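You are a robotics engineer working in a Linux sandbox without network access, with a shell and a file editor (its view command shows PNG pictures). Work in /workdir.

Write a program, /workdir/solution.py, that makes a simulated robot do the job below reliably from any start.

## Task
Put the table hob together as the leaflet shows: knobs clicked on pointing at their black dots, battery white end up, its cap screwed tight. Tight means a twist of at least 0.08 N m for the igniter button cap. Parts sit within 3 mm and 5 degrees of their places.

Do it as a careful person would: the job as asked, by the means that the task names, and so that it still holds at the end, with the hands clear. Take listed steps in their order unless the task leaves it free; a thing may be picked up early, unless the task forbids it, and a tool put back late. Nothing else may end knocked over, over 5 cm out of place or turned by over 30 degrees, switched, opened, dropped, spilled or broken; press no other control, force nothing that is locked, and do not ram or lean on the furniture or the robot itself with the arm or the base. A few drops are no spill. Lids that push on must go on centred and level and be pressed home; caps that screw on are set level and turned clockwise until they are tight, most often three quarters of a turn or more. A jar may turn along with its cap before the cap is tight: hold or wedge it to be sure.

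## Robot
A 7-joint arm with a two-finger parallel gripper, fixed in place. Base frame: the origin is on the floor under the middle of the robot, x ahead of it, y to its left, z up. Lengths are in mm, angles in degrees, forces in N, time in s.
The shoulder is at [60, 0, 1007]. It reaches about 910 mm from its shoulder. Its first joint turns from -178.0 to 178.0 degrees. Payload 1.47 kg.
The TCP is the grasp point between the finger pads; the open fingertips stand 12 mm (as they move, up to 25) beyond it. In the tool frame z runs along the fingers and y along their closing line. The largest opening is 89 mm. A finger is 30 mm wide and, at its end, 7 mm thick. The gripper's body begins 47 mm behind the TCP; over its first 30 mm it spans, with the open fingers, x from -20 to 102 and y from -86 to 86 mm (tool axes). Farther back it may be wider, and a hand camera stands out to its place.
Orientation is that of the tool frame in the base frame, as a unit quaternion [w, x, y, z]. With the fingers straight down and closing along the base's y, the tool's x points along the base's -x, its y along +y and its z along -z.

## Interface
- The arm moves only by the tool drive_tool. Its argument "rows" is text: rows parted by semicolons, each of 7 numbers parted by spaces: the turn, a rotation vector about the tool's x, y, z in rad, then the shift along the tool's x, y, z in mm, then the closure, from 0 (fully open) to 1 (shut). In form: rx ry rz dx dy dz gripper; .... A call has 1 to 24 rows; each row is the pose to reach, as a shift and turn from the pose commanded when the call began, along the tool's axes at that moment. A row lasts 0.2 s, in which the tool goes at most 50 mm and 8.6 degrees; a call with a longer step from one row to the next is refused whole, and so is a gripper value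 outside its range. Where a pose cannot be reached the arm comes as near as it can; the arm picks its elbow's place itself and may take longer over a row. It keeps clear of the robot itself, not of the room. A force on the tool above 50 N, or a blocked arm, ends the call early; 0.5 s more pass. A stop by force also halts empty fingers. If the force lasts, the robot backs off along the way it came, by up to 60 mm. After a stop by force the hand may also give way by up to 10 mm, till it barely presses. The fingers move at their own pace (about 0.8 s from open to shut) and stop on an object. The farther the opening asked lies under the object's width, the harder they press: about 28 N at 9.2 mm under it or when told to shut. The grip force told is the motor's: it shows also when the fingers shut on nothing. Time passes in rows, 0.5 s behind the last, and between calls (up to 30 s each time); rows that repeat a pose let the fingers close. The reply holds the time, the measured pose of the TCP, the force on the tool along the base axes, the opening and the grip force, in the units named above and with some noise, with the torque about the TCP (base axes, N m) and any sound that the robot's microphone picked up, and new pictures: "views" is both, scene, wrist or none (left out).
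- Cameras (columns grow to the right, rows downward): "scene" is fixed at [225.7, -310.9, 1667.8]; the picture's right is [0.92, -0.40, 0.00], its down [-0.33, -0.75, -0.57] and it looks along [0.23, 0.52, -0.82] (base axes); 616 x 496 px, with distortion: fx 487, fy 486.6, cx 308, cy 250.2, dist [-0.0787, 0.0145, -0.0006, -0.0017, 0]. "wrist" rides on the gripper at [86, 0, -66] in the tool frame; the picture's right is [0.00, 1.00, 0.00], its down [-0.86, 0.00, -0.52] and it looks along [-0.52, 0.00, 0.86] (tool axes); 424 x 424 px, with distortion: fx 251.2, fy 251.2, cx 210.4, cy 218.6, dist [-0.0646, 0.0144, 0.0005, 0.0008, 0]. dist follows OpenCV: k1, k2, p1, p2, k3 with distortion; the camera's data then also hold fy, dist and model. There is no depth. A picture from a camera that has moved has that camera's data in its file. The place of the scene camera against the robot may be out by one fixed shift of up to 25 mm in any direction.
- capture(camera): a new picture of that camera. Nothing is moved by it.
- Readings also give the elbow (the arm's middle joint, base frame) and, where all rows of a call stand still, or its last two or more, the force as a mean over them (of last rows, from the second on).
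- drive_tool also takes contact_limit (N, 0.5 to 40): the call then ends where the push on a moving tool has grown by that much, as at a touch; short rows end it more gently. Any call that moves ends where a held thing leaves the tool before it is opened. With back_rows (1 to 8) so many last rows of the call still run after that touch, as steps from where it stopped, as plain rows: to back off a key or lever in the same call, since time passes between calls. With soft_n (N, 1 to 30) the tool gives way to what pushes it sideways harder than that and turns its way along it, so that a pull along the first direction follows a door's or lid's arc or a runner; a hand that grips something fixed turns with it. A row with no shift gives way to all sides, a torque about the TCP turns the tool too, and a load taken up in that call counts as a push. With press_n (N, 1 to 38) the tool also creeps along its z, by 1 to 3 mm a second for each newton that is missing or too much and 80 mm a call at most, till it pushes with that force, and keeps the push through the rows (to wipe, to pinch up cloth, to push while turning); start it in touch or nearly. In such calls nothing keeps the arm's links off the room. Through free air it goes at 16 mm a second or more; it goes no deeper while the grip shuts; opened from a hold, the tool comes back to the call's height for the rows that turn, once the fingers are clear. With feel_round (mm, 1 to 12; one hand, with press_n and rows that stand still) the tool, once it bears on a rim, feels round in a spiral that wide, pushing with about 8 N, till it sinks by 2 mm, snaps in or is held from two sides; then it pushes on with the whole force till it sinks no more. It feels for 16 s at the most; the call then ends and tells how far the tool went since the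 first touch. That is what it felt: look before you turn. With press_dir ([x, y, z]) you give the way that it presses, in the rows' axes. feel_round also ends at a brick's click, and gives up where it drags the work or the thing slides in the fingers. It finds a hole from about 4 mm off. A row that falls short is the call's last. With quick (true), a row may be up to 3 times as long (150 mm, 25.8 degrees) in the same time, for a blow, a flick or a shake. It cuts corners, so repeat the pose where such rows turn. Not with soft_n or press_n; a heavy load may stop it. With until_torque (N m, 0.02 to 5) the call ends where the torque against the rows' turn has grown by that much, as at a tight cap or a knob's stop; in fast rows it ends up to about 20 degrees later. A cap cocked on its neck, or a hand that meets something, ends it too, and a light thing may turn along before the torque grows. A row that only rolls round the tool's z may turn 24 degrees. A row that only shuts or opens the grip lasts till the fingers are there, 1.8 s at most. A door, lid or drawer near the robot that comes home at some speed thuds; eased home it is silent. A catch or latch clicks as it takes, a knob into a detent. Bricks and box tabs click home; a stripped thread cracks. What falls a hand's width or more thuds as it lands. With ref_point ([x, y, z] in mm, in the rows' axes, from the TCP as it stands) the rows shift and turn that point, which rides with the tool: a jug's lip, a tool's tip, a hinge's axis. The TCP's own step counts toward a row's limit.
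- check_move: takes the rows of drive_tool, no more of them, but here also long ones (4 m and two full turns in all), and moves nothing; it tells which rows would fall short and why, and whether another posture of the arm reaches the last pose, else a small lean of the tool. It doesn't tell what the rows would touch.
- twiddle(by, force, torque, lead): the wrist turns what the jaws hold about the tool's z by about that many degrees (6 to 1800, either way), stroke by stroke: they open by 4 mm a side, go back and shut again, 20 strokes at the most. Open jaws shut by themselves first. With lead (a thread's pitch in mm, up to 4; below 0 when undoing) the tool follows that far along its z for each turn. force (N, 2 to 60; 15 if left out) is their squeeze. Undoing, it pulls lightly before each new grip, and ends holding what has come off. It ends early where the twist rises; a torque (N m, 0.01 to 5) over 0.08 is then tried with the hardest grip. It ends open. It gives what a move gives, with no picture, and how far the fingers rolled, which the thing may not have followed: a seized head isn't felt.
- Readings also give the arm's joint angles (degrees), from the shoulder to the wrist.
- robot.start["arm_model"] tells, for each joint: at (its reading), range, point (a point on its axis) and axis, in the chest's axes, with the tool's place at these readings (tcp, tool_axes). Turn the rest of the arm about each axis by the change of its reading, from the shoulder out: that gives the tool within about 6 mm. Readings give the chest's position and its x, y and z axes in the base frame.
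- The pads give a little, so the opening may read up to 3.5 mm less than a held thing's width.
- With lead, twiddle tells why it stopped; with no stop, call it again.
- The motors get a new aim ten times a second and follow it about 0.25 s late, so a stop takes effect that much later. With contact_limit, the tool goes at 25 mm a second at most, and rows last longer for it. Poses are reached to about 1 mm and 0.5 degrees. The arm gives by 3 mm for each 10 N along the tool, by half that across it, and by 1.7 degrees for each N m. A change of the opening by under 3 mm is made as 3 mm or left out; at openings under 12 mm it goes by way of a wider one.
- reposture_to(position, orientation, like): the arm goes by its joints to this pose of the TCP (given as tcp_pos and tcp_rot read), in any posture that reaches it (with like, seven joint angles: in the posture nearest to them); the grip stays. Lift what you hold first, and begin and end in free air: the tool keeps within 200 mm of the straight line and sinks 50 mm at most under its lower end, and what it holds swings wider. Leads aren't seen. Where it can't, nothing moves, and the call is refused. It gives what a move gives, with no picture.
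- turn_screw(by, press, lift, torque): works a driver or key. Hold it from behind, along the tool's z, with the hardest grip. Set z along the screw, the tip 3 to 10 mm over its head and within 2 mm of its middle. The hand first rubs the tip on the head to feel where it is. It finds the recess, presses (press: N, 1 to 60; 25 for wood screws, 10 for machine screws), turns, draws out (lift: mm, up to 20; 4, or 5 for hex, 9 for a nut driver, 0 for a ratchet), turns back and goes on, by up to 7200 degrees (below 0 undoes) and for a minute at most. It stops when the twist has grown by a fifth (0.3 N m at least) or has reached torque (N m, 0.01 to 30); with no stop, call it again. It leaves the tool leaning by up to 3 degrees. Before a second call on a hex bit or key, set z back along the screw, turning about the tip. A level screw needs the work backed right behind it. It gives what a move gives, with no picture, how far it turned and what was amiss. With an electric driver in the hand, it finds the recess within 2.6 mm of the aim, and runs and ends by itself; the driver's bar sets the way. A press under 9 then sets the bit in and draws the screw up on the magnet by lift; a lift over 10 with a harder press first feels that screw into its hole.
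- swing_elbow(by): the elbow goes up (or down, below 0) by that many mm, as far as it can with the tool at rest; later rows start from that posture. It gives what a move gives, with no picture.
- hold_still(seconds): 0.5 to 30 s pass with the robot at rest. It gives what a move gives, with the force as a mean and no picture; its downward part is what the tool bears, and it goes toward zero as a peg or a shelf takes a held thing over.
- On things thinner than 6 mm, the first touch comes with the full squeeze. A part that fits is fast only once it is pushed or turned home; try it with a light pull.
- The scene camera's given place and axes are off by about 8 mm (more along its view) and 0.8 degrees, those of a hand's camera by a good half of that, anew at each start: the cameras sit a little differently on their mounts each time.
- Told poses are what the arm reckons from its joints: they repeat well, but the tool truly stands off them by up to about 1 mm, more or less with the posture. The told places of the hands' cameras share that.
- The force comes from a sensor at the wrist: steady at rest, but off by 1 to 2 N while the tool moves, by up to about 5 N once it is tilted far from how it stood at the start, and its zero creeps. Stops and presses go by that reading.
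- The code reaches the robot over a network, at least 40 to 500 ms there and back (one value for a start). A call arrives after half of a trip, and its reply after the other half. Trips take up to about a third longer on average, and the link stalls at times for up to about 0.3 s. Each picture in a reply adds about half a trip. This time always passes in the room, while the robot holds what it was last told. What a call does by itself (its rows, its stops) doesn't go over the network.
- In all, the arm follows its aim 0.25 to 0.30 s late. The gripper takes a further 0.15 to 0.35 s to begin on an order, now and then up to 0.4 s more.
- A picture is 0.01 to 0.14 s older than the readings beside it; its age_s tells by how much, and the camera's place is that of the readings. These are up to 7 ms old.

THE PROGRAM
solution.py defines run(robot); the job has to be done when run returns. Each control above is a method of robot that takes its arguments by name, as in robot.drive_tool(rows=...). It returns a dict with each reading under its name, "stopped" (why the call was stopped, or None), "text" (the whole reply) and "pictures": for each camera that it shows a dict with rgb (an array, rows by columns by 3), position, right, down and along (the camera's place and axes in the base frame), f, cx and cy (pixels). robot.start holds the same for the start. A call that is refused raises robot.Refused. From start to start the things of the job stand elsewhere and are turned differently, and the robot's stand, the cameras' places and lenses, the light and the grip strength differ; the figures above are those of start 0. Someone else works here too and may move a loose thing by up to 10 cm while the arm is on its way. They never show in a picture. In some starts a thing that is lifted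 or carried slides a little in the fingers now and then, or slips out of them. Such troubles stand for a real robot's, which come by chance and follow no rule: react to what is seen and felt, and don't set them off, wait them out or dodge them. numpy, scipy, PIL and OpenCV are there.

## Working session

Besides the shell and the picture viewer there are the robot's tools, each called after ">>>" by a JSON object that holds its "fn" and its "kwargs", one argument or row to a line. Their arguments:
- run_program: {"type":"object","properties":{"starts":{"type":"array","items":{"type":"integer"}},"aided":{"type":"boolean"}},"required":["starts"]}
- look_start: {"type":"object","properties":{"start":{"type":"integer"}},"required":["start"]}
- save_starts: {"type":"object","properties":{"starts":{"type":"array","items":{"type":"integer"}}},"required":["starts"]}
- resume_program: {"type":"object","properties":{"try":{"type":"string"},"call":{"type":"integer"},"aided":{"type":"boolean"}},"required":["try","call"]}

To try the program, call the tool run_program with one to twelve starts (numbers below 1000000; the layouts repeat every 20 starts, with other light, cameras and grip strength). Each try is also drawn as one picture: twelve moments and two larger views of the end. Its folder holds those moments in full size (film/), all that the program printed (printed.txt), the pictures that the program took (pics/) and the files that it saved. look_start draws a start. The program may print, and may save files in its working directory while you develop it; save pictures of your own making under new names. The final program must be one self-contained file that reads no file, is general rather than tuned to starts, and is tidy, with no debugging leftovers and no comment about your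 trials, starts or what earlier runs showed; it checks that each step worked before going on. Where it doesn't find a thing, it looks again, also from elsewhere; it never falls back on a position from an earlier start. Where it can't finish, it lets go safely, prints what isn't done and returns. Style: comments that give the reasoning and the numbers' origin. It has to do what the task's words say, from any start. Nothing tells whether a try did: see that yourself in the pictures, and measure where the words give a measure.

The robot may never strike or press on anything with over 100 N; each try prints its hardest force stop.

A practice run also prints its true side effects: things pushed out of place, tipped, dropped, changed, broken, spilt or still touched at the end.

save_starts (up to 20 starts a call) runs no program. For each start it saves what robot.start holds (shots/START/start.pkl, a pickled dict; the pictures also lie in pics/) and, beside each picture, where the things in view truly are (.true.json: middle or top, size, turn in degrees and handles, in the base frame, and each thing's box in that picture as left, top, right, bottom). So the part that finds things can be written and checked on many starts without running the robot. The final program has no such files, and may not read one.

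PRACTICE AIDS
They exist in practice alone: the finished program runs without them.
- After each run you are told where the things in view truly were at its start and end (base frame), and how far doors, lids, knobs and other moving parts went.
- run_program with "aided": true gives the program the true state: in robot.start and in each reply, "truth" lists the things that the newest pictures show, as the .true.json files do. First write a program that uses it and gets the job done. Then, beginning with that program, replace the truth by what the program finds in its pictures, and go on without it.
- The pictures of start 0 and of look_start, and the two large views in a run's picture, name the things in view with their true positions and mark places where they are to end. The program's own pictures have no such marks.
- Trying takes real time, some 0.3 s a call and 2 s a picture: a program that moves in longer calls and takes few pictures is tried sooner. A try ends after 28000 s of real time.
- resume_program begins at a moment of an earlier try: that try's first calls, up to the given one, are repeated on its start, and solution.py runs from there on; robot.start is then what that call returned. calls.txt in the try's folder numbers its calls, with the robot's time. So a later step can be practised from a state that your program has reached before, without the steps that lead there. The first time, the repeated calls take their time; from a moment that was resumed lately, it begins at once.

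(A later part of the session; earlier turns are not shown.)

```bash
cd /workdir; cat src/a_geo.py src/b_model.py
```

```text
import cv2
import numpy as np
from scipy import ndimage
from scipy.spatial.transform import Rotation

# ---------------------------------------------------------------------------------------------
# Poses: 4 x 4 matrices, mm and degrees
# ---------------------------------------------------------------------------------------------

UP = np.array([0.0, 0.0, 1.0])
FINGERS_DOWN = np.diag([-1.0, 1.0, -1.0, 1.0])


def pose(position=(0, 0, 0), turn=(0, 0, 0)):
    """A pose from a position and a rotation vector in degrees."""
    result = np.eye(4)
    result[:3, :3] = Rotation.from_rotvec(turn, degrees=True).as_matrix()
    result[:3, 3] = position
    return result


def upright(x=0.0, y=0.0, z=0.0, yaw=0.0):
    return pose((x, y, z), (0, 0, yaw))


def tool_pose(position, yaw, pitch=0.0, roll=0.0):
    """Fingers down. At yaw 0 the hand camera looks along +x; pitch raises its view."""
    return (upright(*position, yaw) @ pose(turn=(0, -pitch, 0)) @ pose(turn=(roll, 0, 0))
            @ FINGERS_DOWN)


def inverse(frame):
    return np.linalg.inv(frame)


def carry(frame, points):
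    return np.asarray(points, float) @ frame[:3, :3].T + frame[:3, 3]


def shifted(frame, shift):
    return pose(shift) @ frame


def raised(frame, height):
    return shifted(frame, (0, 0, height))


def nudged(frame, step):
    """Shift a frame by step[:3] and turn it about its origin by step[3:], along the base axes."""
    result = pose(turn=step[3:]) @ frame
    result[:3, 3] = frame[:3, 3] + step[:3]
    return result


def difference(start, goal):
    """The step that nudges start onto goal."""
    turn = Rotation.from_matrix(goal[:3, :3] @ start[:3, :3].T).as_rotvec(degrees=True)
    return np.r_[goal[:3, 3] - start[:3, 3], turn]


def yaw_of(frame):
    """The turn about the vertical that is left when the frame's lean is taken out."""
    return np.degrees(np.arctan2(frame[1, 0] - frame[0, 1], frame[0, 0] + frame[1, 1]))


def tilt_of(frame):
    return np.degrees(np.arccos(np.clip(frame[2, 2], -1, 1)))


def levelled(frame):
    return upright(*frame[:3, 3], yaw_of(frame))


def wrapped(angle, period=360.0):
    return (angle + period / 2) % period - period / 2


def apart(a, b):
    """The horizontal distance between two poses."""
    return float(np.hypot(*(a[:2, 3] - b[:2, 3])))


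# ---------------------------------------------------------------------------------------------
# Shapes: edges to look for, and solids that hide things and must be kept clear of
# ---------------------------------------------------------------------------------------------

def ring(radius, z, side="all", centre=(0, 0), span=(0, 360), spacing=3.0):
    """Samples of a level circle: rows of a point, a tangent and two normals. A sample shows where
    its first normal faces the camera and its second does not.

    Shiny walls mirror their surroundings, so some circles show well on one side only: "far" is
    the half away from the camera, "near" the half towards it.
    """
    count = max(10, int(np.radians(span[1] - span[0]) * radius / spacing))
    angles = np.radians(span[0] + (span[1] - span[0]) * (np.arange(count) + 0.5) / count)
    out = np.c_[np.cos(angles), np.sin(angles), np.zeros(count)]
    normal = {"all": 0 * out + UP, "far": 0.06 * UP - out, "near": out - 0.2 * UP}[side]
    return np.c_[out * radius + (*centre, z), np.cross(UP, out), normal, 0 * out]


def contour(points, tangent, one, other):
    """Samples of the edge between two faces, which show only where it lies on the outline."""
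    return np.vstack([np.hstack(np.broadcast_arrays(points, tangent, *normals))
                      for normals in ((one, other), (other, one))])


def flanks(radius, low, high):
    """The outline of a cylinder's wall, taken as 36 flat faces."""
    out = ring(1, 0, spacing=np.radians(9.9))[:, :3]
    faces = [carry(upright(yaw=yaw), out) for yaw in (-5, 5)]
    return np.vstack([contour(out * radius + z * UP, UP, *faces) for z in np.arange(low, high, 2.5)])


def line(start, end, side="all", spacing=2.0, trim=0.8):
    """Samples of a straight edge; for "far" its face lies to the left of its direction."""
    start, end = np.array(start, float), np.array(end, float)
    length = np.linalg.norm(end - start)
    along = (end - start) / length
    count = max(2, int(length / spacing))
    points = start + np.linspace(trim, length - trim, count)[:, None] * along
    normal = {"all": UP, "far": np.cross(UP, along) + 0.06 * UP, "any": 0 * UP}[side]
    return np.c_[points, np.tile([*along, *normal, 0, 0, 0], (count, 1))]


def outline(corners, z, side="all", **options):
    """The edges of a level polygon whose corners run anticlockwise."""
    ends = [(*corner, z) for corner in corners]
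    return np.vstack([line(a, b, side, **options) for a, b in zip(ends, ends[1:] + ends[:1])])


def rectangle(x0, x1, y0, y1):
    return [(x0, y0), (x1, y0), (x1, y1), (x0, y1)]


def moved_edges(frame, edges):
    moved = (edges.reshape(-1, 3) @ frame[:3, :3].T).reshape(-1, 12)
    moved[:, :3] += frame[:3, 3]
    return moved


class Solid:
    """A box or a tube about its z axis, given by half its size and the pose of its middle."""

    def __init__(self, frame, half, bore=None):
        self.frame, self.half, self.bore = frame, np.array(half, float), bore

    def moved(self, frame):
        return Solid(frame @ self.frame, self.half, self.bore)

    def distance(self, points):
        """Signed distance from each point, negative inside."""
        local = (points - self.frame[:3, 3]) @ self.frame[:3, :3]
        if self.bore is None:
            over = np.abs(local) - self.half
        else:
            radius = np.hypot(local[..., 0], local[..., 1])
            wall = radius - self.half[0]
            if self.bore:
                wall = np.maximum(wall, self.bore - radius)
            over = np.stack([wall, np.abs(local[..., 2]) - self.half[2]], -1)
        return np.linalg.norm(np.maximum(over, 0), axis=-1) + np.minimum(over.max(-1), 0)

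    def skin(self, spacing):
        """Points on the surface."""
        axes = [np.linspace(-h, h, int(2 * h / spacing) + 2) for h in self.half]
        if self.bore is None:
            grid = np.stack(np.meshgrid(*axes), -1).reshape(-1, 3)
            points = grid[(np.abs(grid) > self.half - 1e-6).any(1)]
        else:
            points = np.vstack([ring(self.half[0], z, spacing=spacing)[:, :3] for z in axes[2]])
        return carry(self.frame, points)

    def contours(self):
        """Edge samples for the outline from any side; solids are drawn a little undersize."""
        half, edges = self.half + 0.25, []
        if self.bore is None:
            for a, b, c in (np.roll(np.eye(3), k, 0) for k in range(3)):
                along = np.arange(1 - half @ c, half @ c, 2.5)[:, None] * c
                edges += [contour(half * (i * a + j * b) + along, c, i * a, j * b)
                          for i in (-1, 1) for j in (-1, 1)]
        else:
            out, tangent = np.hsplit(ring(1, 0, spacing=2.5 / half[0])[:, :6], 2)
            edges = [contour(half * (out + end), tangent, end, out) for end in (UP, -UP)]
            edges.append(flanks(half[0], 1 - half[2], half[2]))
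        return moved_edges(self.frame, np.vstack(edges))


def box(x, y, z):
    low, high = np.sort([x, y, z]).T
    return Solid(pose((low + high) / 2), (high - low) / 2)


def tube(radius, z, bore=0.0, centre=(0, 0)):
    return Solid(pose((*centre, sum(z) / 2)), (radius, radius, (z[1] - z[0]) / 2), bore)


def moved_solids(frame, solids):
    return [solid.moved(frame) for solid in solids]


def nearby(solids, points, margin):
    """Those solids that can come within the margin of the points."""
    middle = (points.min(0) + points.max(0)) / 2
    reach = np.linalg.norm(points - middle, axis=1).max() + margin
    return [solid for solid in solids if solid.distance(middle) < reach]


def clearance(points, solids, enough=15.0):
    """The least distance from the points to the solids; more than enough is not worked out."""
    return min([enough] + [s.distance(points).min() for s in nearby(solids, points, enough)])


# ---------------------------------------------------------------------------------------------
# The kit. Sizes were measured by fitting these edges to hand camera pictures from many sides.
# ---------------------------------------------------------------------------------------------

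# The hob's frame lies on the table under its middle: x to the cook's right, y to the back.
HOB_HALF = (175.0, 115.0)
HOB_TOP = 62.5
BURNER_TOP = 76.0
PIN_TOP = 87.5
STEM_TOP = 78.0
WELL_TOP = 75.0
LARGE, SMALL = (-90.0, 25.0), (90.0, 25.0)
STEMS = ((-38.0, -80.0), (38.0, -80.0))
WELL = (138.0, -80.0)


def hob_shape():
    """The hob's edges and solids; the dots and flame marks fix which way round it stands."""
    edges = [ring(10.4, 74.5, "far", WELL, spacing=2), ring(8.0, 73.6, "near", WELL, spacing=2)]
    solids = [box((-HOB_HALF[0], HOB_HALF[0]), (-HOB_HALF[1], HOB_HALF[1]), (0, HOB_TOP)),
              tube(10.5, (HOB_TOP, WELL_TOP), 7.5, WELL)]
    for (x, y), radius in ((LARGE, 33.85), (SMALL, 26.75)):
        edges += [ring(radius, 75.9, "all", (x, y)), ring(13.0, 76.4, "near", (x, y))]
        solids += [tube(radius, (HOB_TOP, BURNER_TOP), 12, (x, y)),
                   tube(2.5, (BURNER_TOP, PIN_TOP), 0, (x, y - radius + 3.8))]
    for x, y in STEMS:
        edges += [ring(4.45, 62.6, "all", (x, y + 26.3), spacing=1.5),
                  ring(5.85, 63.7, "near", (x, y), spacing=2)]
        for dx, dy, half_width, half_height in ((-26.1, 2.0, 3.55, 5.75), (-16.1, -22.2, 2.35, 4)):
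            corners = np.array([(-1, -1), (1, -1), (0, 1)]) * (half_width, half_height)
            edges.append(outline(corners + (x + dx, y + dy), 62.6, trim=1.5))
        solids.append(tube(3.0, (HOB_TOP, STEM_TOP), 0, (x, y)))
    return np.vstack(edges), solids


HOB_EDGES, HOB_SOLIDS = hob_shape()
PLAIN, DARK, RED, BLUE = range(4)


class Kind:
    """One sort of part. Its frame is at the middle of its foot, z up.

    period: the turn after which it looks the same again, 0 for a round part.
    marks: those edges that show its turn.
    colour: that of the whole part or, with painted, of that solid alone.
    falls: the tilt and the spin of each way in which it can lie when it has toppled.
    """

    def __init__(self, name, radius, height, colour, edges, solids, marks=(), period=0,
                 painted=None, falls=((179.9, 0),)):
        self.name, self.radius, self.height, self.period = name, radius, height, period
        self.colour, self.painted, self.falls = colour, painted, falls
        self.edges = np.vstack([*edges, *marks])
        self.is_mark = np.arange(len(self.edges)) >= sum(map(len, edges))
        self.solids = solids
        self.contours = np.vstack([solid.contours() for solid in solids])
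        self.skin = np.vstack([solid.skin(8) for solid in solids])

    def edges_at(self, frame):
        return self.contours if toppled(frame) else self.edges

    def at_rest(self, tilt, spin=0):
        """Its pose when it leans about x, with its middle over the origin, on level ground."""
        frame = pose(turn=(tilt, 0, 0)) @ upright(z=-self.height / 2, yaw=spin)
        return raised(frame, -carry(frame, self.skin)[:, 2].min())


def toppled(frame):
    return tilt_of(frame) > 60


def head_kind(name, radius):
    """A stub, a flange with a notch at -y for the burner's pin, and a slotted crown."""
    crown = radius - 10.3
    edges = [ring(radius, 13.3, span=(-78, 258)), ring(crown, 26.0),
             ring(crown - 4.7, 26.0, "near"), ring(6.8, 13.3)]
    # Through the notch one sees its near wall's top edge and its far wall's bottom edge.
    notch = []
    for side in (-1, 1):
        ends = [(3.7 * side, 8.5 - radius), (3.7 * side, 0.5 - radius)][::side]
        notch += [line((*ends[0], 13.3), (*ends[1], 13.3), "far", spacing=1),
                  line((*ends[1], 10.3), (*ends[0], 10.3), "far", spacing=1)]
    solids = [tube(11, (0, 10), 7), tube(radius, (10, 11.8), 7),
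              tube(crown, (13, 26), crown - 5.7)]
    return Kind(name, radius, 26, PLAIN, edges, solids, notch, 360)


def cap_kind(name, radius):
    """A plain disc on a spigot that goes into the head's crown."""
    edges = [ring(radius, 7.2, "near", spacing=2), ring(radius, 11.0, "far", spacing=2)]
    return Kind(name, radius, 13, DARK, edges,
                [tube(radius - 10, (0, 7)), tube(radius - 0.5, (7.5, 12))])


def support_kind():
    """A ring with four legs on the diagonals, each carrying an arm that points inward."""
    edges, arms, solids = [], [], [tube(71, (0, 6), 65)]
    for angle in (45, 135, 225, 315):
        span, turn = (angle + 8, angle + 82), upright(yaw=angle)
        edges += [ring(71.0, 6.0, "far", span=span, spacing=4),
                  ring(71.0, 1.5, "near", span=span, spacing=4),
                  ring(65.15, 6.0, "near", span=span, spacing=4),
                  ring(65.15, 1.5, "far", span=span, spacing=4)]
        arms.append(moved_edges(turn, outline(rectangle(27.9, 70.2, -3.15, 3.15), 53.6, "far",
                                              spacing=3, trim=1.5)))
        solids += [box((28, 70), (-3, 3), (43, 54)).moved(turn),
                   box((63, 71), (-3, 3), (0, 54)).moved(turn)]
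    return Kind("pan support", 71, 54, DARK, edges, solids, arms, 90)


DISH = Kind("drip dish", 64, 15, PLAIN,
            [ring(34.9, 2.3), ring(63.15, 15.0, "far", spacing=4),
             ring(59.2, 2.0, "far", spacing=5)],
            [tube(61, (0, 2), 35), tube(63.5, (0, 15), 60)])
LARGE_HEAD, SMALL_HEAD = head_kind("large burner head", 36), head_kind("small burner head", 29)
LARGE_CAP, SMALL_CAP = cap_kind("large burner cap", 29), cap_kind("small burner cap", 22)
SUPPORT = support_kind()
# A disc with a bar across it; the white stripe on the bar points along +y.
KNOB = Kind("knob", 19, 23, DARK, [ring(19.0, 1.5, "near", spacing=2)],
            [tube(18.8, (0, 7)), box((-7, 7), (-17.6, 17.6), (7, 22))],
            [outline(rectangle(-7.3, 7.3, -17.85, 17.85), 21.7, "far"),
             outline(rectangle(-1.8, 1.8, 2.95, 17.2), 23.4, spacing=1.2)], 360,
            falls=((128, 90), (94, 0), (179.9, 0)))
# Blue up to 36 mm, white above.
BATTERY = Kind("battery", 7, 50, BLUE,
               [ring(7.1, 48.8, "far", spacing=1.2), ring(7.1, 36.2, "near", spacing=1.2),
                ring(7.1, 0.9, "near", spacing=1.2), flanks(7.1, 3, 47)],
               [tube(6.9, (0, 49))], painted=tube(7, (0, 33)), falls=((90, 0),))
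IGNITER = Kind("igniter button cap", 15, 32, RED,
               [ring(15.0, 25.9, "far", spacing=2), ring(10.1, 30.1, "far", spacing=1.5),
                ring(14.6, 0.7, "near", spacing=2), flanks(15.0, 3, 25)],
               [tube(14.8, (0, 27)), tube(10, (27, 31))], painted=tube(10, (28, 34)),
               falls=((90, 0), (179.9, 0)))

# ---------------------------------------------------------------------------------------------
# The hand, in the tool frame
# ---------------------------------------------------------------------------------------------

FULL_OPENING = 88.8
# Where the readings put the hand camera. Its true place is measured anew at each start.
CAMERA_TILT = 31.15
CAMERA = pose((86.45, 0, -66.6), (0, -CAMERA_TILT, 0)) @ upright(yaw=90)


def tip_reach(opening):
    """How far the fingertips stand beyond the TCP: a 53 mm link's arc, fitted to touches."""
    return 25.1 - 53 + np.sqrt(53 ** 2 - ((opening - 19) / 2) ** 2)


def hand_solids(opening):
    """Fingers, knuckles, links, body and camera, as measured in pictures of the hand."""
    pad, tip = opening / 2, tip_reach(opening)
    link = 54 + 0.37 * opening
    solids = []
    for side in (-1, 1):
        solids += [box((-15, 15), (side * pad, side * (pad + 7.5)), (tip - 17, tip)),
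                   box((-15, 15), (side * pad, side * (pad + 13.5)), (tip - 39, tip - 17)),
                   box((-17, 17), (side * pad, side * (pad + 20)), (tip - 50, tip - 39)),
                   box((-16, 16), (side * pad, side * (pad + 34)), (tip - 58, tip - 50)),
                   box((-12, 12), (side * pad, side * link), (-90, tip - 56))]
    return solids + [box((-24, 24), (-54, 54), (-85, -46)), box((-38, 38), (-54, 54), (-170, -85)),
                     box((-59, -30), (-21, 21), (-128, -68)), box((38, 76), (-6, 6), (-130, -85)),
                     box((72, 112), (-18, 18), (-108, -52)), tube(42, (-290, -170))]


def hand_points(opening):
    solids = hand_solids(opening)
    return np.vstack([solid.skin(7.5 if solid.frame[2, 3] > -30 else 16) for solid in solids])


def finger_edges():
    """The outline of the fully open fingertips as the hand camera sees it."""
    edges = []
    for side in (-1, 1):
        pad, back = side * FULL_OPENING / 2, side * 52.05
        edges += [line((15, back, -4), (15, back, 9), "any"),
                  line((15, side * 46, 10.55), (15, side * 51, 10.55), "any", spacing=1),
                  line((-11, pad, 10.55), (11, pad, 10.55), "any"),
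                  line((-14.55, pad, -22), (-14.55, pad, 8), "any")]
    return np.vstack(edges)


FINGER_EDGES = finger_edges()
```

```bash
cd /workdir; cat src/c_view.py src/d_arm.py
```

```text
# ---------------------------------------------------------------------------------------------
# Pictures and edge fitting
# ---------------------------------------------------------------------------------------------

def sample(image, pixels, border=0.0):
    """Interpolated image values at an array of pixel positions with at least two axes."""
    grid = pixels.reshape(-1, pixels.shape[-2], 2).astype(np.float32)
    values = cv2.remap(image, grid, None, cv2.INTER_LINEAR, borderValue=border)
    return values.reshape(pixels.shape[:-1] + image.shape[2:])


class View:
    """One picture with its camera; mount is the camera's true pose against the told one."""

    def __init__(self, picture, mount, opening=None):
        self.rgb = cv2.GaussianBlur(picture["rgb"].astype(np.float32), (0, 0), 0.6)
        self.focal = np.array([picture["f"], picture.get("fy", picture["f"])])
        self.centre = np.array([picture["cx"], picture["cy"]])
        self.dist = np.array(picture.get("dist", np.zeros(5)), float)
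        self.told = pose(picture["position"])
        axes = np.array([picture["right"], picture["down"], picture["along"]]).T
        self.told[:3, :3] = Rotation.from_matrix(axes).as_matrix()
        self.camera = self.told @ mount
        self.tool = self.told @ inverse(CAMERA)
        self.mask = self.unmasked(opening)
        # Twice the resolution keeps linear interpolation from pulling edges to pixel centres.
        self.fine = cv2.resize(self.rgb, None, fx=2, fy=2, interpolation=cv2.INTER_CUBIC)
        across, down = (cv2.Sobel(self.rgb, -1, *order) / 8 for order in ((1, 0), (0, 1)))
        self.slopes = np.dstack([(a * b).sum(2) for a, b in
                                 ((across, across), (across, down), (down, down))])
        # Most pixels lie on plain surfaces, so the median slope is the grain's.
        self.grain = max(1.0, np.sqrt(np.median(self.slopes[..., 0] + self.slopes[..., 2])))

    def project(self, points, camera=None):
        camera = self.camera if camera is None else camera
        local = (points - camera[:3, 3]) @ camera[:3, :3]
        depth = np.maximum(local[..., 2], 1e-3)
        x, y = local[..., 0] / depth, local[..., 1] / depth
        k1, k2, p1, p2, k3 = self.dist
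        square = np.minimum(x * x + y * y, 3.0)
        gain = 1 + square * (k1 + square * (k2 + square * k3))
        bent = np.stack([x * gain + 2 * p1 * x * y + p2 * (square + 2 * x * x),
                         y * gain + p1 * (square + 2 * y * y) + 2 * p2 * x * y], -1)
        return bent * self.focal + self.centre

    def on_level(self, pixels, z):
        """Where the rays through these pixels meet the level z."""
        plain = (np.reshape(pixels, (-1, 1, 2)) - self.centre) / self.focal
        plain = cv2.undistortPoints(plain, np.eye(3), self.dist).reshape(-1, 2)
        rays = np.c_[plain, np.ones(len(plain))] @ self.camera[:3, :3].T
        return self.camera[:3, 3] + rays * ((z - self.camera[2, 3]) / rays[:, 2:])

    def unmasked(self, opening):
        """1 for the pixels that the hand does not cover."""
        mask = np.ones(self.rgb.shape[:2], np.uint8)
        for solid in [] if opening is None else hand_solids(opening)[:11]:
            corners = self.project(carry(self.tool, solid.skin(20)))
            hull = cv2.convexHull(np.clip(corners, -2000, 2000).astype(np.int32))
            cv2.fillConvexPoly(mask, hull, 0)
        return cv2.erode(mask, np.ones((5, 5), np.uint8), borderValue=0).astype(np.float32)

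    def visible(self, edges, solids=()):
        """Which edge samples face the camera with neither the hand nor a solid in the way."""
        points = edges[:, :3]
        towards = self.camera[:3, 3] - points
        towards /= np.linalg.norm(towards, axis=1)[:, None]
        seen = ((towards * edges[:, 6:9]).sum(1) >= 0) & ((towards * edges[:, 9:]).sum(1) <= 0)
        seen &= sample(self.mask, self.project(points)[None])[0] > 0.5
        if seen.any() and solids:
            rays = points[seen, None] + towards[seen, None] * np.arange(3, 85, 2.5)[:, None]
            free = np.ones(len(rays), bool)
            for solid in nearby(solids, rays.reshape(-1, 3), 1):
                free &= solid.distance(rays).min(1) > 0.2
            seen[seen] = free
        return seen

    def trace(self, edges):
        """The pixels of edge samples and the unit normals across them."""
        pixels = self.project(edges[..., :3])
        along = self.project(edges[..., :3] + 0.1 * edges[..., 3:6]) - pixels
        along /= np.linalg.norm(along, axis=-1, keepdims=True) + 1e-9
        return pixels, along[..., ::-1] * (-1, 1)

    def contrast(self, pixels, normals):
        """From 0 to 1: how clearly an edge runs through each pixel across its normal."""
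        xx, xy, yy = np.moveaxis(sample(self.slopes, pixels), -1, 0)
        nx, ny = normals[..., 0], normals[..., 1]
        across = xx * nx * nx + 2 * xy * nx * ny + yy * ny * ny
        across = np.maximum(2 * across - xx - yy, 0)
        return np.tanh(np.sqrt(across) / (4 + 3 * self.grain))

    def find_edges(self, pixels, normals, reach):
        """The clearest near edge within reach along each normal: its pixel and a weight."""
        offsets = np.arange(-reach - 1, reach + 1.01, 0.25)
        lines = pixels[:, None] + offsets[:, None] * normals[:, None]
        along = normals[:, None, ::-1] * (-0.7, 0.7)
        profile = sum(sample(self.fine, 2 * (lines + k * along) + 0.5) for k in (-1, 0, 1)) / 3
        slope = np.linalg.norm(profile[:, 4:] - profile[:, :-4], axis=2)
        before, here, after = slope[:, :-2], slope[:, 1:-1], slope[:, 2:]
        offsets = offsets[3:-3]
        merit = here * (here > before) * (here >= after) * np.exp(-0.8 * (offsets / reach) ** 2)
        best = np.arange(len(pixels)), merit.argmax(1)
        bend = np.minimum(before[best] - 2 * here[best] + after[best], -1e-6)
        found = offsets[best[1]] + np.clip(0.125 * (before[best] - after[best]) / bend, -0.2, 0.2)
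        weight = np.clip((here[best] - 2 * self.grain) / 8, 0, 1) * (merit[best] > 0)
        return pixels + normals * found[:, None], weight


def solve(misfit, spread, start, tolerance):
    """Gauss-Newton steps on pixel misfits, with Cauchy weights against stray edges.

    spread is each unknown's expected distance from zero; an unknown with spread 0 stays fixed.
    """
    value, free = np.array(start, float), np.flatnonzero(spread)
    pull = np.diag(1 / np.asarray(spread, float)[free] ** 2)
    for _ in range(3):
        errors = misfit(value)
        slopes = np.array([misfit(value + 0.01 * np.eye(len(value))[k]) - errors for k in free])
        slopes /= 0.01
        weighted = slopes / (1 + (errors / tolerance) ** 2)
        value[free] -= np.linalg.solve(weighted @ slopes.T + pull,
                                       weighted @ errors + pull @ value[free])
    return value


def fit(views, edges, guess, spread, own=(), others=(), reaches=(4, 2.5, 1.5), start=None):
    """Lay a shape's edges on the pictures. Returns its pose and the share of edges found.

    spread says how far it may lie from the guess, along and about the base axes. own and others
    are the solids that may hide edges, in the shape's frame and in the base frame.
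    """
    step = np.zeros(6) if start is None else difference(guess, start)
    frame = nudged(guess, step)
    solids = [*moved_solids(frame, own), *others]
    seen = [(view, edges[view.visible(moved_edges(frame, edges), solids)]) for view in views]
    seen = [(view, part) for view, part in seen if len(part)]
    if sum(len(part) for _, part in seen) < 8:
        return frame, 0.0
    for reach in reaches:
        found = []
        for view, part in seen:
            pixels, normals = view.trace(moved_edges(frame, part))
            found.append((view, part[:, :3], normals, *view.find_edges(pixels, normals, reach)))

        def misfit(trial):
            placed = nudged(guess, trial)
            return np.concatenate([weight * ((view.project(carry(placed, points)) - at) * n).sum(1)
                                   for view, points, n, at, weight in found])

        step = solve(misfit, spread, step, reach / 3)
        frame = nudged(guess, step)
    weights = np.concatenate([entry[-1] for entry in found])
    hits = (weights > 0.2) & (np.abs(misfit(step)) < 0.9 * weights)
    return frame, hits.sum() / max(len(hits), 20)


def lattice(*axes):
    return np.stack(np.meshgrid(*axes), -1).reshape(-1, len(axes))


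def level_shifts(span, step, heights=(0,)):
    offsets = np.arange(-span, span + 1e-6, step)
    return lattice(offsets, offsets, heights)


def turned(frame, turns):
    """The pose turned about the vertical."""
    return [nudged(frame, (0, 0, 0, 0, 0, turn)) for turn in turns]


def spun(frame, turns):
    """The pose turned about its own axis."""
    return [frame @ upright(yaw=turn) for turn in turns]


def search(views, edges, frames, shifts, own=(), others=()):
    """Try each of the poses with each of the shifts; returns the one whose edges show best."""
    best, best_merit = frames[0], 0.0
    for frame in frames:
        placed, solids = moved_edges(frame, edges), [*moved_solids(frame, own), *others]
        total, count = np.zeros(len(shifts)), 0
        for view in views:
            part = placed[view.visible(placed, solids)]
            if len(part):
                pixels = view.project(part[:, :3] + shifts[:, None])
                total += view.contrast(pixels, view.trace(part)[1]).sum(1)
                count += len(part)
        # The 5 keeps a pose with hardly any edge in sight from winning by luck.
        merit = total / (count + 5)
        if merit.max() > best_merit:
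            best, best_merit = shifted(frame, shifts[merit.argmax()]), merit.max()
    return best

# ---------------------------------------------------------------------------------------------
# The arm
# ---------------------------------------------------------------------------------------------

class Trouble(Exception):
    """A step did not go as planned; the message says what was seen or felt."""


SHOULDER = np.array([60.0, 0.0, 1007.0])
# Elbow up and wrist straight: the posture from which the hand turns farthest both ways.
EASY_POSTURE = (0, 0, 0, 110, 0, 70, 0)


def bearing(frame):
    """The direction from the shoulder to a pose."""
    return np.degrees(np.arctan2(frame[1, 3] - SHOULDER[1], frame[0, 3] - SHOULDER[0]))


def heading(tool):
    return yaw_of(tool @ FINGERS_DOWN)


def wrist_angle(tool):
    """About what the last joint reads at this pose, with the elbow up."""
    return wrapped(bearing(tool) + 180 - heading(tool))


def wrist_point(tool):
    """By the arm model the wrist lies 247 mm behind the TCP and 76 mm off the tool's axis,
    towards the shoulder."""
    axis = tool[:3, 2]
    back = tool[:3, 3] - 247 * axis
    aside = np.cross(axis, np.cross(SHOULDER - back, axis))
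    return back + 76 * aside / np.linalg.norm(aside)


def stretch(tool):
    """The distance from shoulder to wrist, which the elbow lets run from about 135 to 649 mm."""
    return np.linalg.norm(wrist_point(tool) - SHOULDER)


def in_reach(tool):
    return 160 < stretch(tool) < 636 and abs(wrist_angle(tool)) < 164


def drawn_in(tool):
    """The pose itself or, beyond the arm's stretch, the first one on the way to the shoulder."""
    inward = carry(upright(yaw=bearing(tool)), (-5, 0, 0))
    for _ in range(40):
        if stretch(tool) > 636:
            tool = shifted(tool, inward)
    return tool


class Arm:
    """Absolute moves on top of the robot's relative rows."""

    def __init__(self, robot):
        self.robot = robot
        self.reading = robot.start
        self.aim = self.pose
        self.closure = 0.0
        self.mount = np.eye(4)
        self.heard = ""

    @property
    def pose(self):
        w, x, y, z = self.reading["tcp_rot"]
        return pose(self.reading["tcp_pos"],
                    Rotation.from_quat([x, y, z, w]).as_rotvec(degrees=True))

    @property
    def opening(self):
        return self.reading["gripper_width"]

    def call(self, control, **arguments):
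        """Any control that moves the arm in a way of its own."""
        self.reading = getattr(self.robot, control)(**arguments)
        self.aim = self.pose
        return self.reading

    def rows(self, poses):
        steps = [inverse(self.aim) @ frame for frame in poses]
        return "; ".join(
            " ".join(f"{value:.5f}" for value in
                     (*Rotation.from_matrix(step[:3, :3]).as_rotvec(), *step[:3, 3], self.closure))
            for step in steps)

    def drive(self, poses, **options):
        """One call through these poses; returns why it stopped, or None."""
        self.reading = self.robot.drive_tool(rows=self.rows(poses), **options)
        self.heard += str(self.reading.get("heard", ""))
        # Rows count from the commanded pose, which is not told. The joints stick about 0.4 mm
        # off it, so it is reckoned along and only drawn gently towards the readings.
        error = difference(poses[-1], self.pose)
        lost = self.reading["stopped"] or "press_n" in options or np.linalg.norm(error[:3]) > 2.0
        self.aim = self.pose if lost else nudged(poses[-1], 0.3 * error)
        return self.reading["stopped"]

    def path(self, goals, start, stride, swing=7.5):
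        """Poses along straight lines through the goals, turning the way that the wrist allows."""
        poses, wrist = [], self.reading["joint angles"][6]
        for goal in goals:
            if poses and np.allclose(start, goal):
                continue
            # The wrist's reading tells which way round the short way is.
            wrist += wrapped(wrist_angle(start) - wrist)
            turn = wrapped(heading(goal) - heading(start))
            after = wrist + wrapped(bearing(goal) - bearing(start)) - turn
            if abs(turn) > 25:
                turn += 360 * round(after / 360)
            wrist += wrapped(bearing(goal) - bearing(start)) - turn
            lean = difference(nudged(start, (0, 0, 0, 0, 0, turn)), goal)
            lean[3:] = upright(yaw=-turn)[:3, :3] @ lean[3:]
            size = max(np.linalg.norm(lean[:3]) / stride,
                       (abs(turn + lean[5]) ** 2 + lean[3:5] @ lean[3:5]) ** 0.5 / swing)
            # Long moves start and end with two shorter rows, so that held things are not jerked.
            paces = [1.0] * max(1, int(np.ceil(size)))
            if size > 2.5:
                paces = [0.3, 0.7] + paces[2:] + [0.7, 0.3]
            for share in np.cumsum(paces) / sum(paces):
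                poses.append(nudged(nudged(start, share * lean), (0, 0, 0, 0, 0, share * turn)))
            start = goal
        return poses

    def move(self, *goals, stride=40.0, **options):
        """Move through the goals; returns why it stopped, or None."""
        poses = self.path(goals, self.aim, stride)
        for first in range(0, len(poses), 24):
            if first and np.abs(difference(self.aim, poses[first - 1])).max() > 1:
                return "the arm fell short on its way"
            stopped = self.drive(poses[first:first + 24], **options)
            if stopped:
                return stopped
        return None

    def can_pass(self, goals):
        """Does the robot say that it can follow the way through these goals?"""
        poses = self.path(goals, self.aim, 400, 50)
        reply = self.robot.check_move(rows=self.rows(poses[:24]))
        note("check", len(poses), {k: v for k, v in reply.items() if k != "pictures"})
        return True

    def travel(self, *goals):
        """A move through free air, which has to arrive. What is left over is made up once."""
        for way in (goals, goals[-1:]):
            stopped = self.move(*way)
            error = difference(self.pose, goals[-1])
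            if stopped:
                raise Trouble("it slipped out" if "left the tool" in stopped else stopped)
            if np.linalg.norm(error[:3]) < 4 and np.linalg.norm(error[3:]) < 3:
                return
            note("short", error.round(), self.reading["joint angles"])
            if np.linalg.norm(error[:3]) > 20:
                break
        raise Trouble("the arm fell short of its goal")

    def ease_posture(self, goal):
        """Go to a pose by the joints, with the elbow up."""
        x, y, z, w = Rotation.from_matrix(goal[:3, :3]).as_quat()
        like = (bearing(goal), *EASY_POSTURE[1:6], wrist_angle(goal))
        self.call("reposture_to", position=goal[:3, 3].tolist(), orientation=[w, x, y, z],
                  like=[float(angle) for angle in like])

    def set_opening(self, opening):
        self.closure = float(np.clip(1 - opening / FULL_OPENING, 0, 1))
        self.drive([self.aim] * 2)

    def look(self):
        picture = self.robot.capture(camera="wrist")["pictures"]["wrist"]
        return View(picture, self.mount, self.opening)
```

```bash
cd /workdir; cat src/e_hob.py src/f_parts.py src/g_plan.py
```

```text
# ---------------------------------------------------------------------------------------------
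# Finding the hob, and the hand camera's true mounting
# ---------------------------------------------------------------------------------------------

# The usual height of a table. It only aims the first picture; the hob's size then tells the rest.
TABLE_GUESS = 740.0


def enamel_patch(view):
    """The outline, in pixels, of the largest patch of the hob's blue-green, or None."""
    red, green, blue = np.moveaxis(view.rgb, -1, 0)
    # Its green exceeds its red by 8 to 20 % of their sum; white and grey things stay under 4 %.
    teal = ((green - red) / (green + red + 20) > 0.05) & (blue > 0.8 * green) & (blue < 1.25 * green)
    teal = cv2.morphologyEx(teal.astype(np.uint8), cv2.MORPH_OPEN, np.ones((3, 3), np.uint8))
    patches = cv2.findContours(teal, cv2.RETR_EXTERNAL, cv2.CHAIN_APPROX_NONE)[0]
    patch = max(patches, key=cv2.contourArea, default=None)
    return None if patch is None or cv2.contourArea(patch) < 1200 else patch[:, 0].astype(float)


def rough_hob(view, table):
    """The hob's pose from its colour alone, taken to face the robot; None if it is not in view."""
    patch = enamel_patch(view)
    if patch is None:
        return None
    points = view.on_level(patch, table + HOB_TOP)[:, :2].astype(np.float32)
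    middle, size, angle = cv2.minAreaRect(points)
    if not (200 < max(size) < 520 and 100 < min(size) < 400):
        return None
    hob = upright(*middle, table, angle + (0 if size[0] > size[1] else 90))
    facing_away = abs(wrapped(yaw_of(hob) + 90 - bearing(hob))) > 90
    return hob @ upright(yaw=180 * facing_away)


def exact_hob(view, guess):
    """The hob's pose in one picture from above, either way round, and the share of edges found."""
    results = []
    for turn, height in [(t, h) for t in (0, 180) for h in (0, -12, 12, -24, 24, -40, 40)]:
        frame = rough_hob(view, guess[2, 3] + height)
        if frame is None:
            continue
        frames = turned(frame, (turn - 2, turn, turn + 2))
        frame = search([view], HOB_EDGES[::2], frames, level_shifts(16, 2))
        results.append(fit([view], HOB_EDGES, frame, (20, 20, 20, 0, 0, 5), HOB_SOLIDS))
        if results[-1][1] > 0.7:
            break
    return max(results, key=lambda result: result[1], default=(guess, 0.0))


def calibrate(views, hob, mount):
    """The hob's pose and the camera's mounting that explain all these views together.

    The open fingertips fix the camera's place on the hand, the hob seen from several sides
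    fixes its aim. Returns the hob, the mounting and the share of edges found.
    """
    # At first each picture is matched alone, since the told camera may be 20 pixels out.
    hobs, hands = [], []
    for view in views:
        view.camera = view.told @ mount
        frame = search([view], HOB_EDGES[::2], [hob], level_shifts(20, 1.5))
        hobs.append(fit([view], HOB_EDGES, frame, (10, 10, 10, 1, 1, 1), HOB_SOLIDS))
    used = [(view, frame) for view, (frame, share) in zip(views, hobs) if share > 0.5]
    if len(used) < 3:
        return hob, mount, 0.0
    unknowns = np.r_[difference(np.eye(4), mount), np.zeros(6)]
    spread = (6, 6, 6, 0.6, 0.6, 0.6, 30, 30, 30, 0, 0, 5)
    for round_, reach in enumerate((1.5, 6, 3, 1.5)):
        found = []
        for view, own_frame in used:
            frame = nudged(hob, unknowns[6:]) if round_ else own_frame
            edges = HOB_EDGES[view.visible(moved_edges(frame, HOB_EDGES),
                                           moved_solids(frame, HOB_SOLIDS))]
            targets = [(edges, frame, min(reach, 3), None)]
            if round_:
                targets.append((FINGER_EDGES, view.tool, reach, view.tool))
            for edges, frame, far, fixed in targets:
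                pixels, normals = view.trace(moved_edges(frame, edges))
                found.append((view, edges[:, :3], fixed, normals, *view.find_edges(pixels, normals, far)))

        def misfit(trial):
            correction, placed = pose(trial[:3], trial[3:6]), nudged(hob, trial[6:])
            return np.concatenate([
                weight * ((view.project(carry(placed if fixed is None else fixed, points),
                                        view.told @ correction) - at) * n).sum(1)
                for view, points, fixed, n, at, weight in found])

        for tolerance in (10, 1) if round_ < 2 else (0.5,):
            unknowns = solve(misfit, spread, unknowns, tolerance)
        mount = pose(unknowns[:3], unknowns[3:6])
        for view in views:
            view.camera = view.told @ mount
            view.mask = view.unmasked(FULL_OPENING)
    weights = np.concatenate([entry[-1] for entry in found])
    share = np.mean((weights > 0.2) & (np.abs(misfit(unknowns)) < weights))
    return nudged(hob, unknowns[6:]), mount, float(share)


def camera_over(point, height, yaw, pitch=-CAMERA_TILT):
    """The tool pose that puts the hand camera at a height over a point, by default looking
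    straight down."""
    tool = tool_pose((0, 0, 0), yaw, pitch)
    return shifted(tool, np.add(point, (0, 0, height)) - (tool @ CAMERA)[:3, 3])



# ---------------------------------------------------------------------------------------------
# Finding the loose parts
# ---------------------------------------------------------------------------------------------

def grey_gain(view, hob):
    """Channel gains that take out the colour cast; the bare burners serve as a grey card."""
    tops = np.vstack([ring(20, BURNER_TOP, centre=centre, span=(-50, 230))[:, :3]
                      for centre in (LARGE, SMALL)])
    grey = np.median(sample(view.rgb, view.project(carry(hob, tops))[None])[0], axis=0)
    return (grey.mean() / grey).astype(np.float32)


def colours(view, gain):
    """How far each pixel is PLAIN (without colour), DARK (plain as well), RED or BLUE. Wood and
    enamel, the grounds that parts lie on, are none of these."""
    red, green, blue = np.moveaxis(view.rgb * gain, -1, 0)
    # Balanced wood has a warmth of 0.23 and a redness of 0.1, the enamel -0.1 and -0.13.
    warmth, redness = (red - blue) / (red + blue + 10), (red - green) / (red + green + 10)
    is_red, is_blue = np.interp(redness, (0.2, 0.3), (0, 1)), np.interp(-warmth, (0.2, 0.3), (0, 1))
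    plain = np.interp(warmth, (0.09, 0.17), (1, 0)) * np.interp(redness, (-0.07, -0.04), (0, 1))
    # Black parts reach 0.6 of the ground's brightness where they gleam; bare metal is brighter.
    light = (red + green + blue) / np.percentile((red + green + blue)[plain < 0.5], 60)
    plain *= 1 - is_blue
    dark = plain * np.interp(light, (0.6, 0.9), (1, 0))
    return np.dstack([plain, dark, is_red, is_blue]).astype(np.float32)


class Atlas:
    """A grid of points above a floor, in the hob's frame, with the share of pictures that show
    each colour there. A point inside a part has the part's colour from every side."""

    CELL = 3.0
    LEVELS = np.arange(1.5, 54, 5.0)

    def __init__(self, views, gain, hob, floor, x_range, y_range):
        self.hob, self.floor = hob, floor
        self.points = self.grid(np.arange(*x_range, self.CELL), np.arange(*y_range, self.CELL))
        self.points += floor * UP
        total, self.count = 0, 0
        top = carry(hob, [(*corner, HOB_TOP) for corner in
                          rectangle(-HOB_HALF[0], HOB_HALF[0], -HOB_HALF[1], HOB_HALF[1])])
        top = np.vstack([line(a, b, spacing=20)[:, :3] for a, b in zip(top, np.roll(top, 1, 0))])
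        for view in views:
            mask = view.mask.copy()
            if floor < HOB_TOP:
                cv2.fillPoly(mask, [np.clip(view.project(top), -5000, 5000).astype(np.int32)], 0)
            pixels = view.project(carry(hob, self.points))
            seen = sample(mask, pixels)
            total += sample(colours(view, gain), pixels) * seen[..., None]
            self.count += seen
        self.shares = np.moveaxis(total, -1, 0).copy() / np.maximum(self.count, 1)
        self.filled = np.minimum(self.shares[[PLAIN, RED, BLUE]].sum(0), 1)
        # The cells in which the middle of a part may lie.
        self.open = True

    def grid(self, xs, ys):
        return np.stack(np.meshgrid(self.LEVELS, ys, xs, indexing="ij")[::-1], -1)

    def average(self, values, stencil):
        """The mean of the values under a stencil, for each place of the stencil on the floor."""
        return sum(cv2.filter2D(level, -1, cut.astype(np.float32) / stencil.sum())
                   for level, cut in zip(values, stencil) if cut.any())

    def merit(self, kind, rest):
        """For each place, how well a part in this pose is filled and has bare ground around it."""
        cells = int((max(kind.radius, kind.height / 2) + 12) / self.CELL)
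        offsets = np.arange(-cells, cells + 1) * self.CELL
        points = carry(inverse(rest), self.grid(offsets, offsets))
        distance = np.min([solid.distance(points) for solid in kind.solids], axis=0)
        inside = distance < 0
        around = (distance > 5) & (distance < 10) & inside.any((1, 2))[:, None, None]
        coloured = inside if kind.painted is None else kind.painted.distance(points) < 0
        body = self.average(self.filled, inside) + self.average(self.shares[kind.colour], coloured)
        return body / 2 - self.average(self.filled, around)

    def likely_places(self, kind, rest, count):
        """The best few places for a part in this resting pose, as merits and poses."""
        yaws = range(0, 360, 20) if 5 < tilt_of(rest) < 175 else (0, 22, 45, 67)[:1 + 3 * (kind is SUPPORT)]
        rests = [upright(yaw=yaw) @ rest for yaw in yaws]
        merits = np.array([self.merit(kind, frame) for frame in rests])
        merit, which = merits.max(0), merits.argmax(0)
        peaks = np.argwhere((merit == ndimage.maximum_filter(merit, 7)) & (merit > 0.1) & self.open)
        peaks = sorted(map(tuple, peaks), key=lambda peak: -merit[peak])[:count]
        return [(merit[peak], self.hob @ pose((*self.points[0][peak][:2], self.floor))
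                 @ rests[which[peak]]) for peak in peaks]

    def bare(self):
        """The cells where bare ground was seen."""
        return (self.count[1] > 0.5) & (self.filled[1] < 0.5)


def best_views(views, kind, frame, count):
    """The pictures that show the most of a part, and largest."""
    def worth(view):
        seen = sample(view.mask, view.project(carry(frame, kind.edges[::3, :3]))[None]).mean()
        return seen / np.linalg.norm(view.camera[:3, 3] - frame[:3, 3])
    return sorted(views, key=worth, reverse=True)[:count]


def shows_turn(views, kind, frame, others):
    """Is there a picture with the part's marks in full view? Half hidden ones mislead a fit."""
    marks = moved_edges(frame, kind.edges[kind.is_mark])
    solids = [*moved_solids(frame, kind.solids), *others]
    return bool(kind.period) and any(
        view.visible(marks, solids).sum() > max(0.8 * view.visible(marks).sum(), 8) for view in views)


def find_spin(views, kind, frame, turns, others):
    """The turn about its own axis at which an upright part's marks show best."""
    if not kind.period or toppled(frame):
        return frame
    return search(views, kind.edges[kind.is_mark], spun(frame, turns), level_shifts(1, 1),
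                  kind.solids, others)


def match_near(views, kind, guess, others):
    """The pose of a part that rests as guessed, to within 5 mm and a small turn, and the share
    of its edges found."""
    edges, hiding = kind.edges_at(guess), (kind.solids, others)
    turn = 3 * (60 < tilt_of(guess) < 175 or shows_turn(views, kind, guess, others))
    spread = (3, 3, 0, 0, 0, turn)
    results = [fit(views, edges, guess, spread, *hiding, (3, 2, 1.5))]
    if results[0][1] < 0.85:
        frames = turned(guess, np.arange(-5, 6) * turn if turn else [0])
        frame = search(views, edges, frames, level_shifts(5, 1), *hiding)
        results.append(fit(views, edges, frame, spread, *hiding, (3, 2, 1.5)))
    return max(results, key=lambda result: result[1])


def match_standing(views, kind, guess, others):
    """The same for a part that stands level, with any turn."""
    frame = search(views, kind.edges[~kind.is_mark], [guess], level_shifts(4, 1), kind.solids, others)
    frame = find_spin(views, kind, frame, range(0, kind.period, 4), others)
    return match_near(views, kind, frame, others)


def match_fallen(views, kind, guess, others):
    """The same for a part that may be tilted and propped up on something."""
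    hiding = (kind.solids, others)
    if toppled(guess):
        edges, frames = kind.contours, turned(guess, range(-10, 11, 5))
        shifts = level_shifts(6, 1.5)
    else:
        edges = kind.edges[~kind.is_mark]
        frames = [nudged(guess, step) for step in lattice([0], [0], [0], (-5, 0, 5), (-5, 0, 5), [0])]
        shifts = level_shifts(9, 1.5, range(-4, 13, 2))
    frame = search(views, edges, frames, shifts, *hiding)
    frame = fit(views, edges, frame, (3, 3, 3, 3, 3, 1), *hiding)[0]
    frame = find_spin(views, kind, frame, range(0, kind.period, 4), others)
    return fit(views, kind.edges_at(guess), frame, (2, 2, 2, 2, 2, 1), *hiding, (3, 2, 1.5))


def match_held(view, kind, grip, others):
    """The tool's pose on a held part, which may have slid, swung or turned between the pads since
    grip was measured, and the share of its edges found."""
    tool, hiding = view.tool, (kind.solids, others)
    guess = tool @ inverse(grip)
    # The two wide parts are held off their middle and sag; the others sit square in the pads.
    lean, turn = 2 if kind.radius > 50 else 0.4, 2 * shows_turn([view], kind, guess, others)
    frame, share = fit([view], kind.edges, guess, (1.5, 1.5, 1, lean, lean, turn), *hiding)
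    pads = tool @ pose((0, 0, 18))
    slides = lattice(range(-9, 10), (-1, 0, 1), range(-6, 16)) @ tool[:3, :3].T
    # A freer fit always finds a few edges more; it counts only where it is clearly better.
    for swings, margin in (((0,), 0.06), ((-4, 4, -8, 8, -13, 13, -19, 19), 0.1)):
        if share < 0.88:
            frames = [pads @ pose(turn=(0, swing, 0)) @ inverse(pads) @ guess for swing in swings]
            slid = search([view], kind.edges, frames, slides, *hiding)
            slid = fit([view], kind.edges, slid, (3, 3, 3, lean, lean, turn), *hiding)
            frame, share = slid if slid[1] > share + margin else (frame, share)
    if turn:
        marks, spread = kind.edges[kind.is_mark], (0, 0, 0, 0, 0, 2)
        guesses = (frame, find_spin([view], kind, frame, range(-21, 22, 3), others))
        kept, twisted = (fit([view], marks, each, spread, *hiding, (2.5, 1.5)) for each in guesses)
        note("marks", round(kept[1], 2), round(twisted[1], 2), round(difference(frame, kept[0])[5], 1), round(difference(frame, twisted[0])[5], 1))
        frame = twisted[0] if twisted[1] > kept[1] + 0.2 else frame
    return inverse(frame) @ tool, share


# ---------------------------------------------------------------------------------------------
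# Choosing how to take hold of a part
# ---------------------------------------------------------------------------------------------

class Hold:
    """Where the fingertips close on a part that lies in the pose rest.

    width: what lies between the pads. opening: how wide they come and go. yaws: the ways that
    the hand may face, best first. leans: the pitches to try, in this order.
    """

    def __init__(self, tips, width, opening, yaws=(0,), leans=(0, 8, 16), roll=0.0, rest=np.eye(4)):
        self.tips, self.width, self.opening = np.array(tips, float), width, opening
        self.yaws, self.leans, self.roll, self.rest = yaws, leans, roll, rest

    def grip(self, yaw, pitch):
        """The tool's pose in the part's frame. The lower corner of a pitched finger, 15 mm from
        its middle, keeps the tips' level and comes towards their place."""
        sine, cosine = np.sin(np.radians(pitch)), np.cos(np.radians(pitch))
        tips = self.tips + carry(upright(yaw=yaw), (15 * sine * cosine, 0, 15 * abs(sine)))
        tool = tool_pose(tips, yaw, pitch, self.roll * np.cos(np.radians(yaw)))
        return inverse(self.rest) @ tool @ pose((0, 0, -tip_reach(self.width)))


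# Heads are taken by the crown, with the fingers at least 55 degrees away from the pin's notch,
# and best with the notch towards the camera.
BESIDE_NOTCH = (107, 73, 125, 55, 90, 116, 64, 270, 253, 287, 235, 305)
HOLDS = {
    # The rim flares by 9.3 degrees; with the pads set along it the dish hangs level.
    DISH: Hold((0, 60.3, 4.5), 4, 18, (0, 180), roll=-9.3),
    LARGE_HEAD: Hold((0, 0, 14.5), 51.4, 66, BESIDE_NOTCH),
    SMALL_HEAD: Hold((0, 0, 14.5), 37.4, 52, BESIDE_NOTCH),
    LARGE_CAP: Hold((0, 0, 2), 58, 70),
    SMALL_CAP: Hold((0, 0, 2), 44, 56),
    # An arm is taken by its flat sides, with the leg in the grip too against swinging.
    SUPPORT: Hold((39, 39, 30), 6, 24, (45, 225), (0, 10, 20, 30, 38)),
    # The bar's flats set the knob's turn exactly.
    KNOB: Hold((0, 0, 9.5), 14.6, 30, (270, 90)),
    BATTERY: Hold((0, 0, 27), 14, 32),
    IGNITER: Hold((0, 0, 10), 30, 44),
}
# For toppled parts: the height on their axis at which they are widest or balance, and the tilts
# at which they may be let go. A part rights itself from a tilt at which its middle is still over
# its foot; one that is upside down may have to be laid on its side first.
RIGHTING = {BATTERY: (31, (0,)), IGNITER: (17, (0, 20, 90)), KNOB: (4, (0, 25, 45, 90)),
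            LARGE_CAP: (9, (55, 70)), SMALL_CAP: (9, (55, 70)),
            LARGE_HEAD: (11.5, (55, 70)), SMALL_HEAD: (11.5, (55, 70))}


class Plan:
    """One carry: the hold, the tool's pose on the part, and the part's poses before and after."""

    def __init__(self, merit, hold, grip, source, target):
        self.merit, self.hold, self.grip, self.source, self.target = merit, hold, grip, source, target


def alike(kind, frame):
    """The poses that a part cannot be told apart in."""
    return spun(frame, range(0, 360, kind.period or 15))


def rating(tool, points, solids):
    """How good a tool pose is: mm of room for the hand there and on its way, less small charges
    for a wrist near its end or an arm near full stretch. None if out of reach or without room."""
    if not (in_reach(tool) and in_reach(raised(tool, 90))):
        return None
    placed = carry(tool, points)
    fingers = placed[points[:, 2] > -15]
    room = clearance(np.vstack([placed, fingers + 20 * UP, fingers - 20 * tool[:3, 2]]), solids, 10)
    # The wrist's housing fits into a ball of 65 mm.
    room = min(room, clearance(wrist_point(tool)[None], solids, 75) - 65)
    charges = 2 * (wrist_angle(tool) / 160) ** 4 + max(0, stretch(tool) - 590) / 15
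    return room - charges if room > 0.5 else None


def plans_for(hold, sources, targets, solids):
    """Ways to carry a part with this hold from one of the sources to one of the targets; the more
    upright hand comes first, and leans are worked out only when they are asked for."""
    points, waiting = hand_points(hold.opening), []

    def best(places, grip):
        rated = [(rating(place @ grip, points, solids), place) for place in places]
        return max((entry for entry in rated if entry[0] is not None),
                   key=lambda entry: entry[0], default=None)

    for lean in hold.leans:
        for rank, yaw in enumerate(hold.yaws):
            for grip in (hold.grip(yaw, pitch) for pitch in {lean, -lean}):
                start = best(sources, grip)
                end = start and best(targets, grip)
                if end:
                    merit = min(start[0], end[0]) + 0.1 * (start[0] + end[0]) - lean / 4 - rank / 2
                    waiting.append(Plan(merit, hold, grip, start[1], end[1]))
        waiting.sort(key=lambda plan: -plan.merit)
        while waiting and waiting[0].merit > 2 - lean / 4:
            yield waiting.pop(0)
    yield from waiting


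def seating_plans(kind, frame, seat, solids):
    if not toppled(frame):
        yield from plans_for(HOLDS[kind], alike(kind, frame), alike(kind, seat), solids)


def helping_plans(kind, frame, spots, solids):
    """Ways to set a part that cannot go straight to its seat on one of the free spots: upright
    if possible, else less tilted than it is, else only turned so that it lies better."""
    if not toppled(frame):
        # Within 90 degrees of the spots' turn, the hob's, the wrist can take it on from there.
        targets = [place for spot in spots for place in turned(spot, range(-90, 91, 30))]
        yield from plans_for(HOLDS[kind], alike(kind, frame), targets, solids)
    elif kind in RIGHTING:
        _, tilt, spin = Rotation.from_matrix(frame[:3, :3]).as_euler("ZXZ", degrees=True)
        rest, (waist, tilts) = kind.at_rest(tilt, spin), RIGHTING[kind]
        x, y, z = carry(rest, (0, 0, waist))
        hold = Hold((x, y, max(z - 9, 1.5)), 2 * kind.radius, 2 * kind.radius + 15, (90, 270),
                    (0, 30, 40, 47, 54, 60), rest=rest)
        sources = spun(frame, range(0, 360, 15) if tilt > 170 else [0])
        for goal in [goal for goal in tilts if goal < tilt - 20] + [tilt]:
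            # A part that lies across the arm's plane, or points away, is the easiest to stand up.
            yaws = range(0, 360, 20) if goal < tilt else (-90, -110, 90, 110, 140, -140)
            targets = [place @ kind.at_rest(goal, spin) for spot in spots
                       for place in turned(spot, yaws)]
            yield from plans_for(hold, sources, targets, solids)
```

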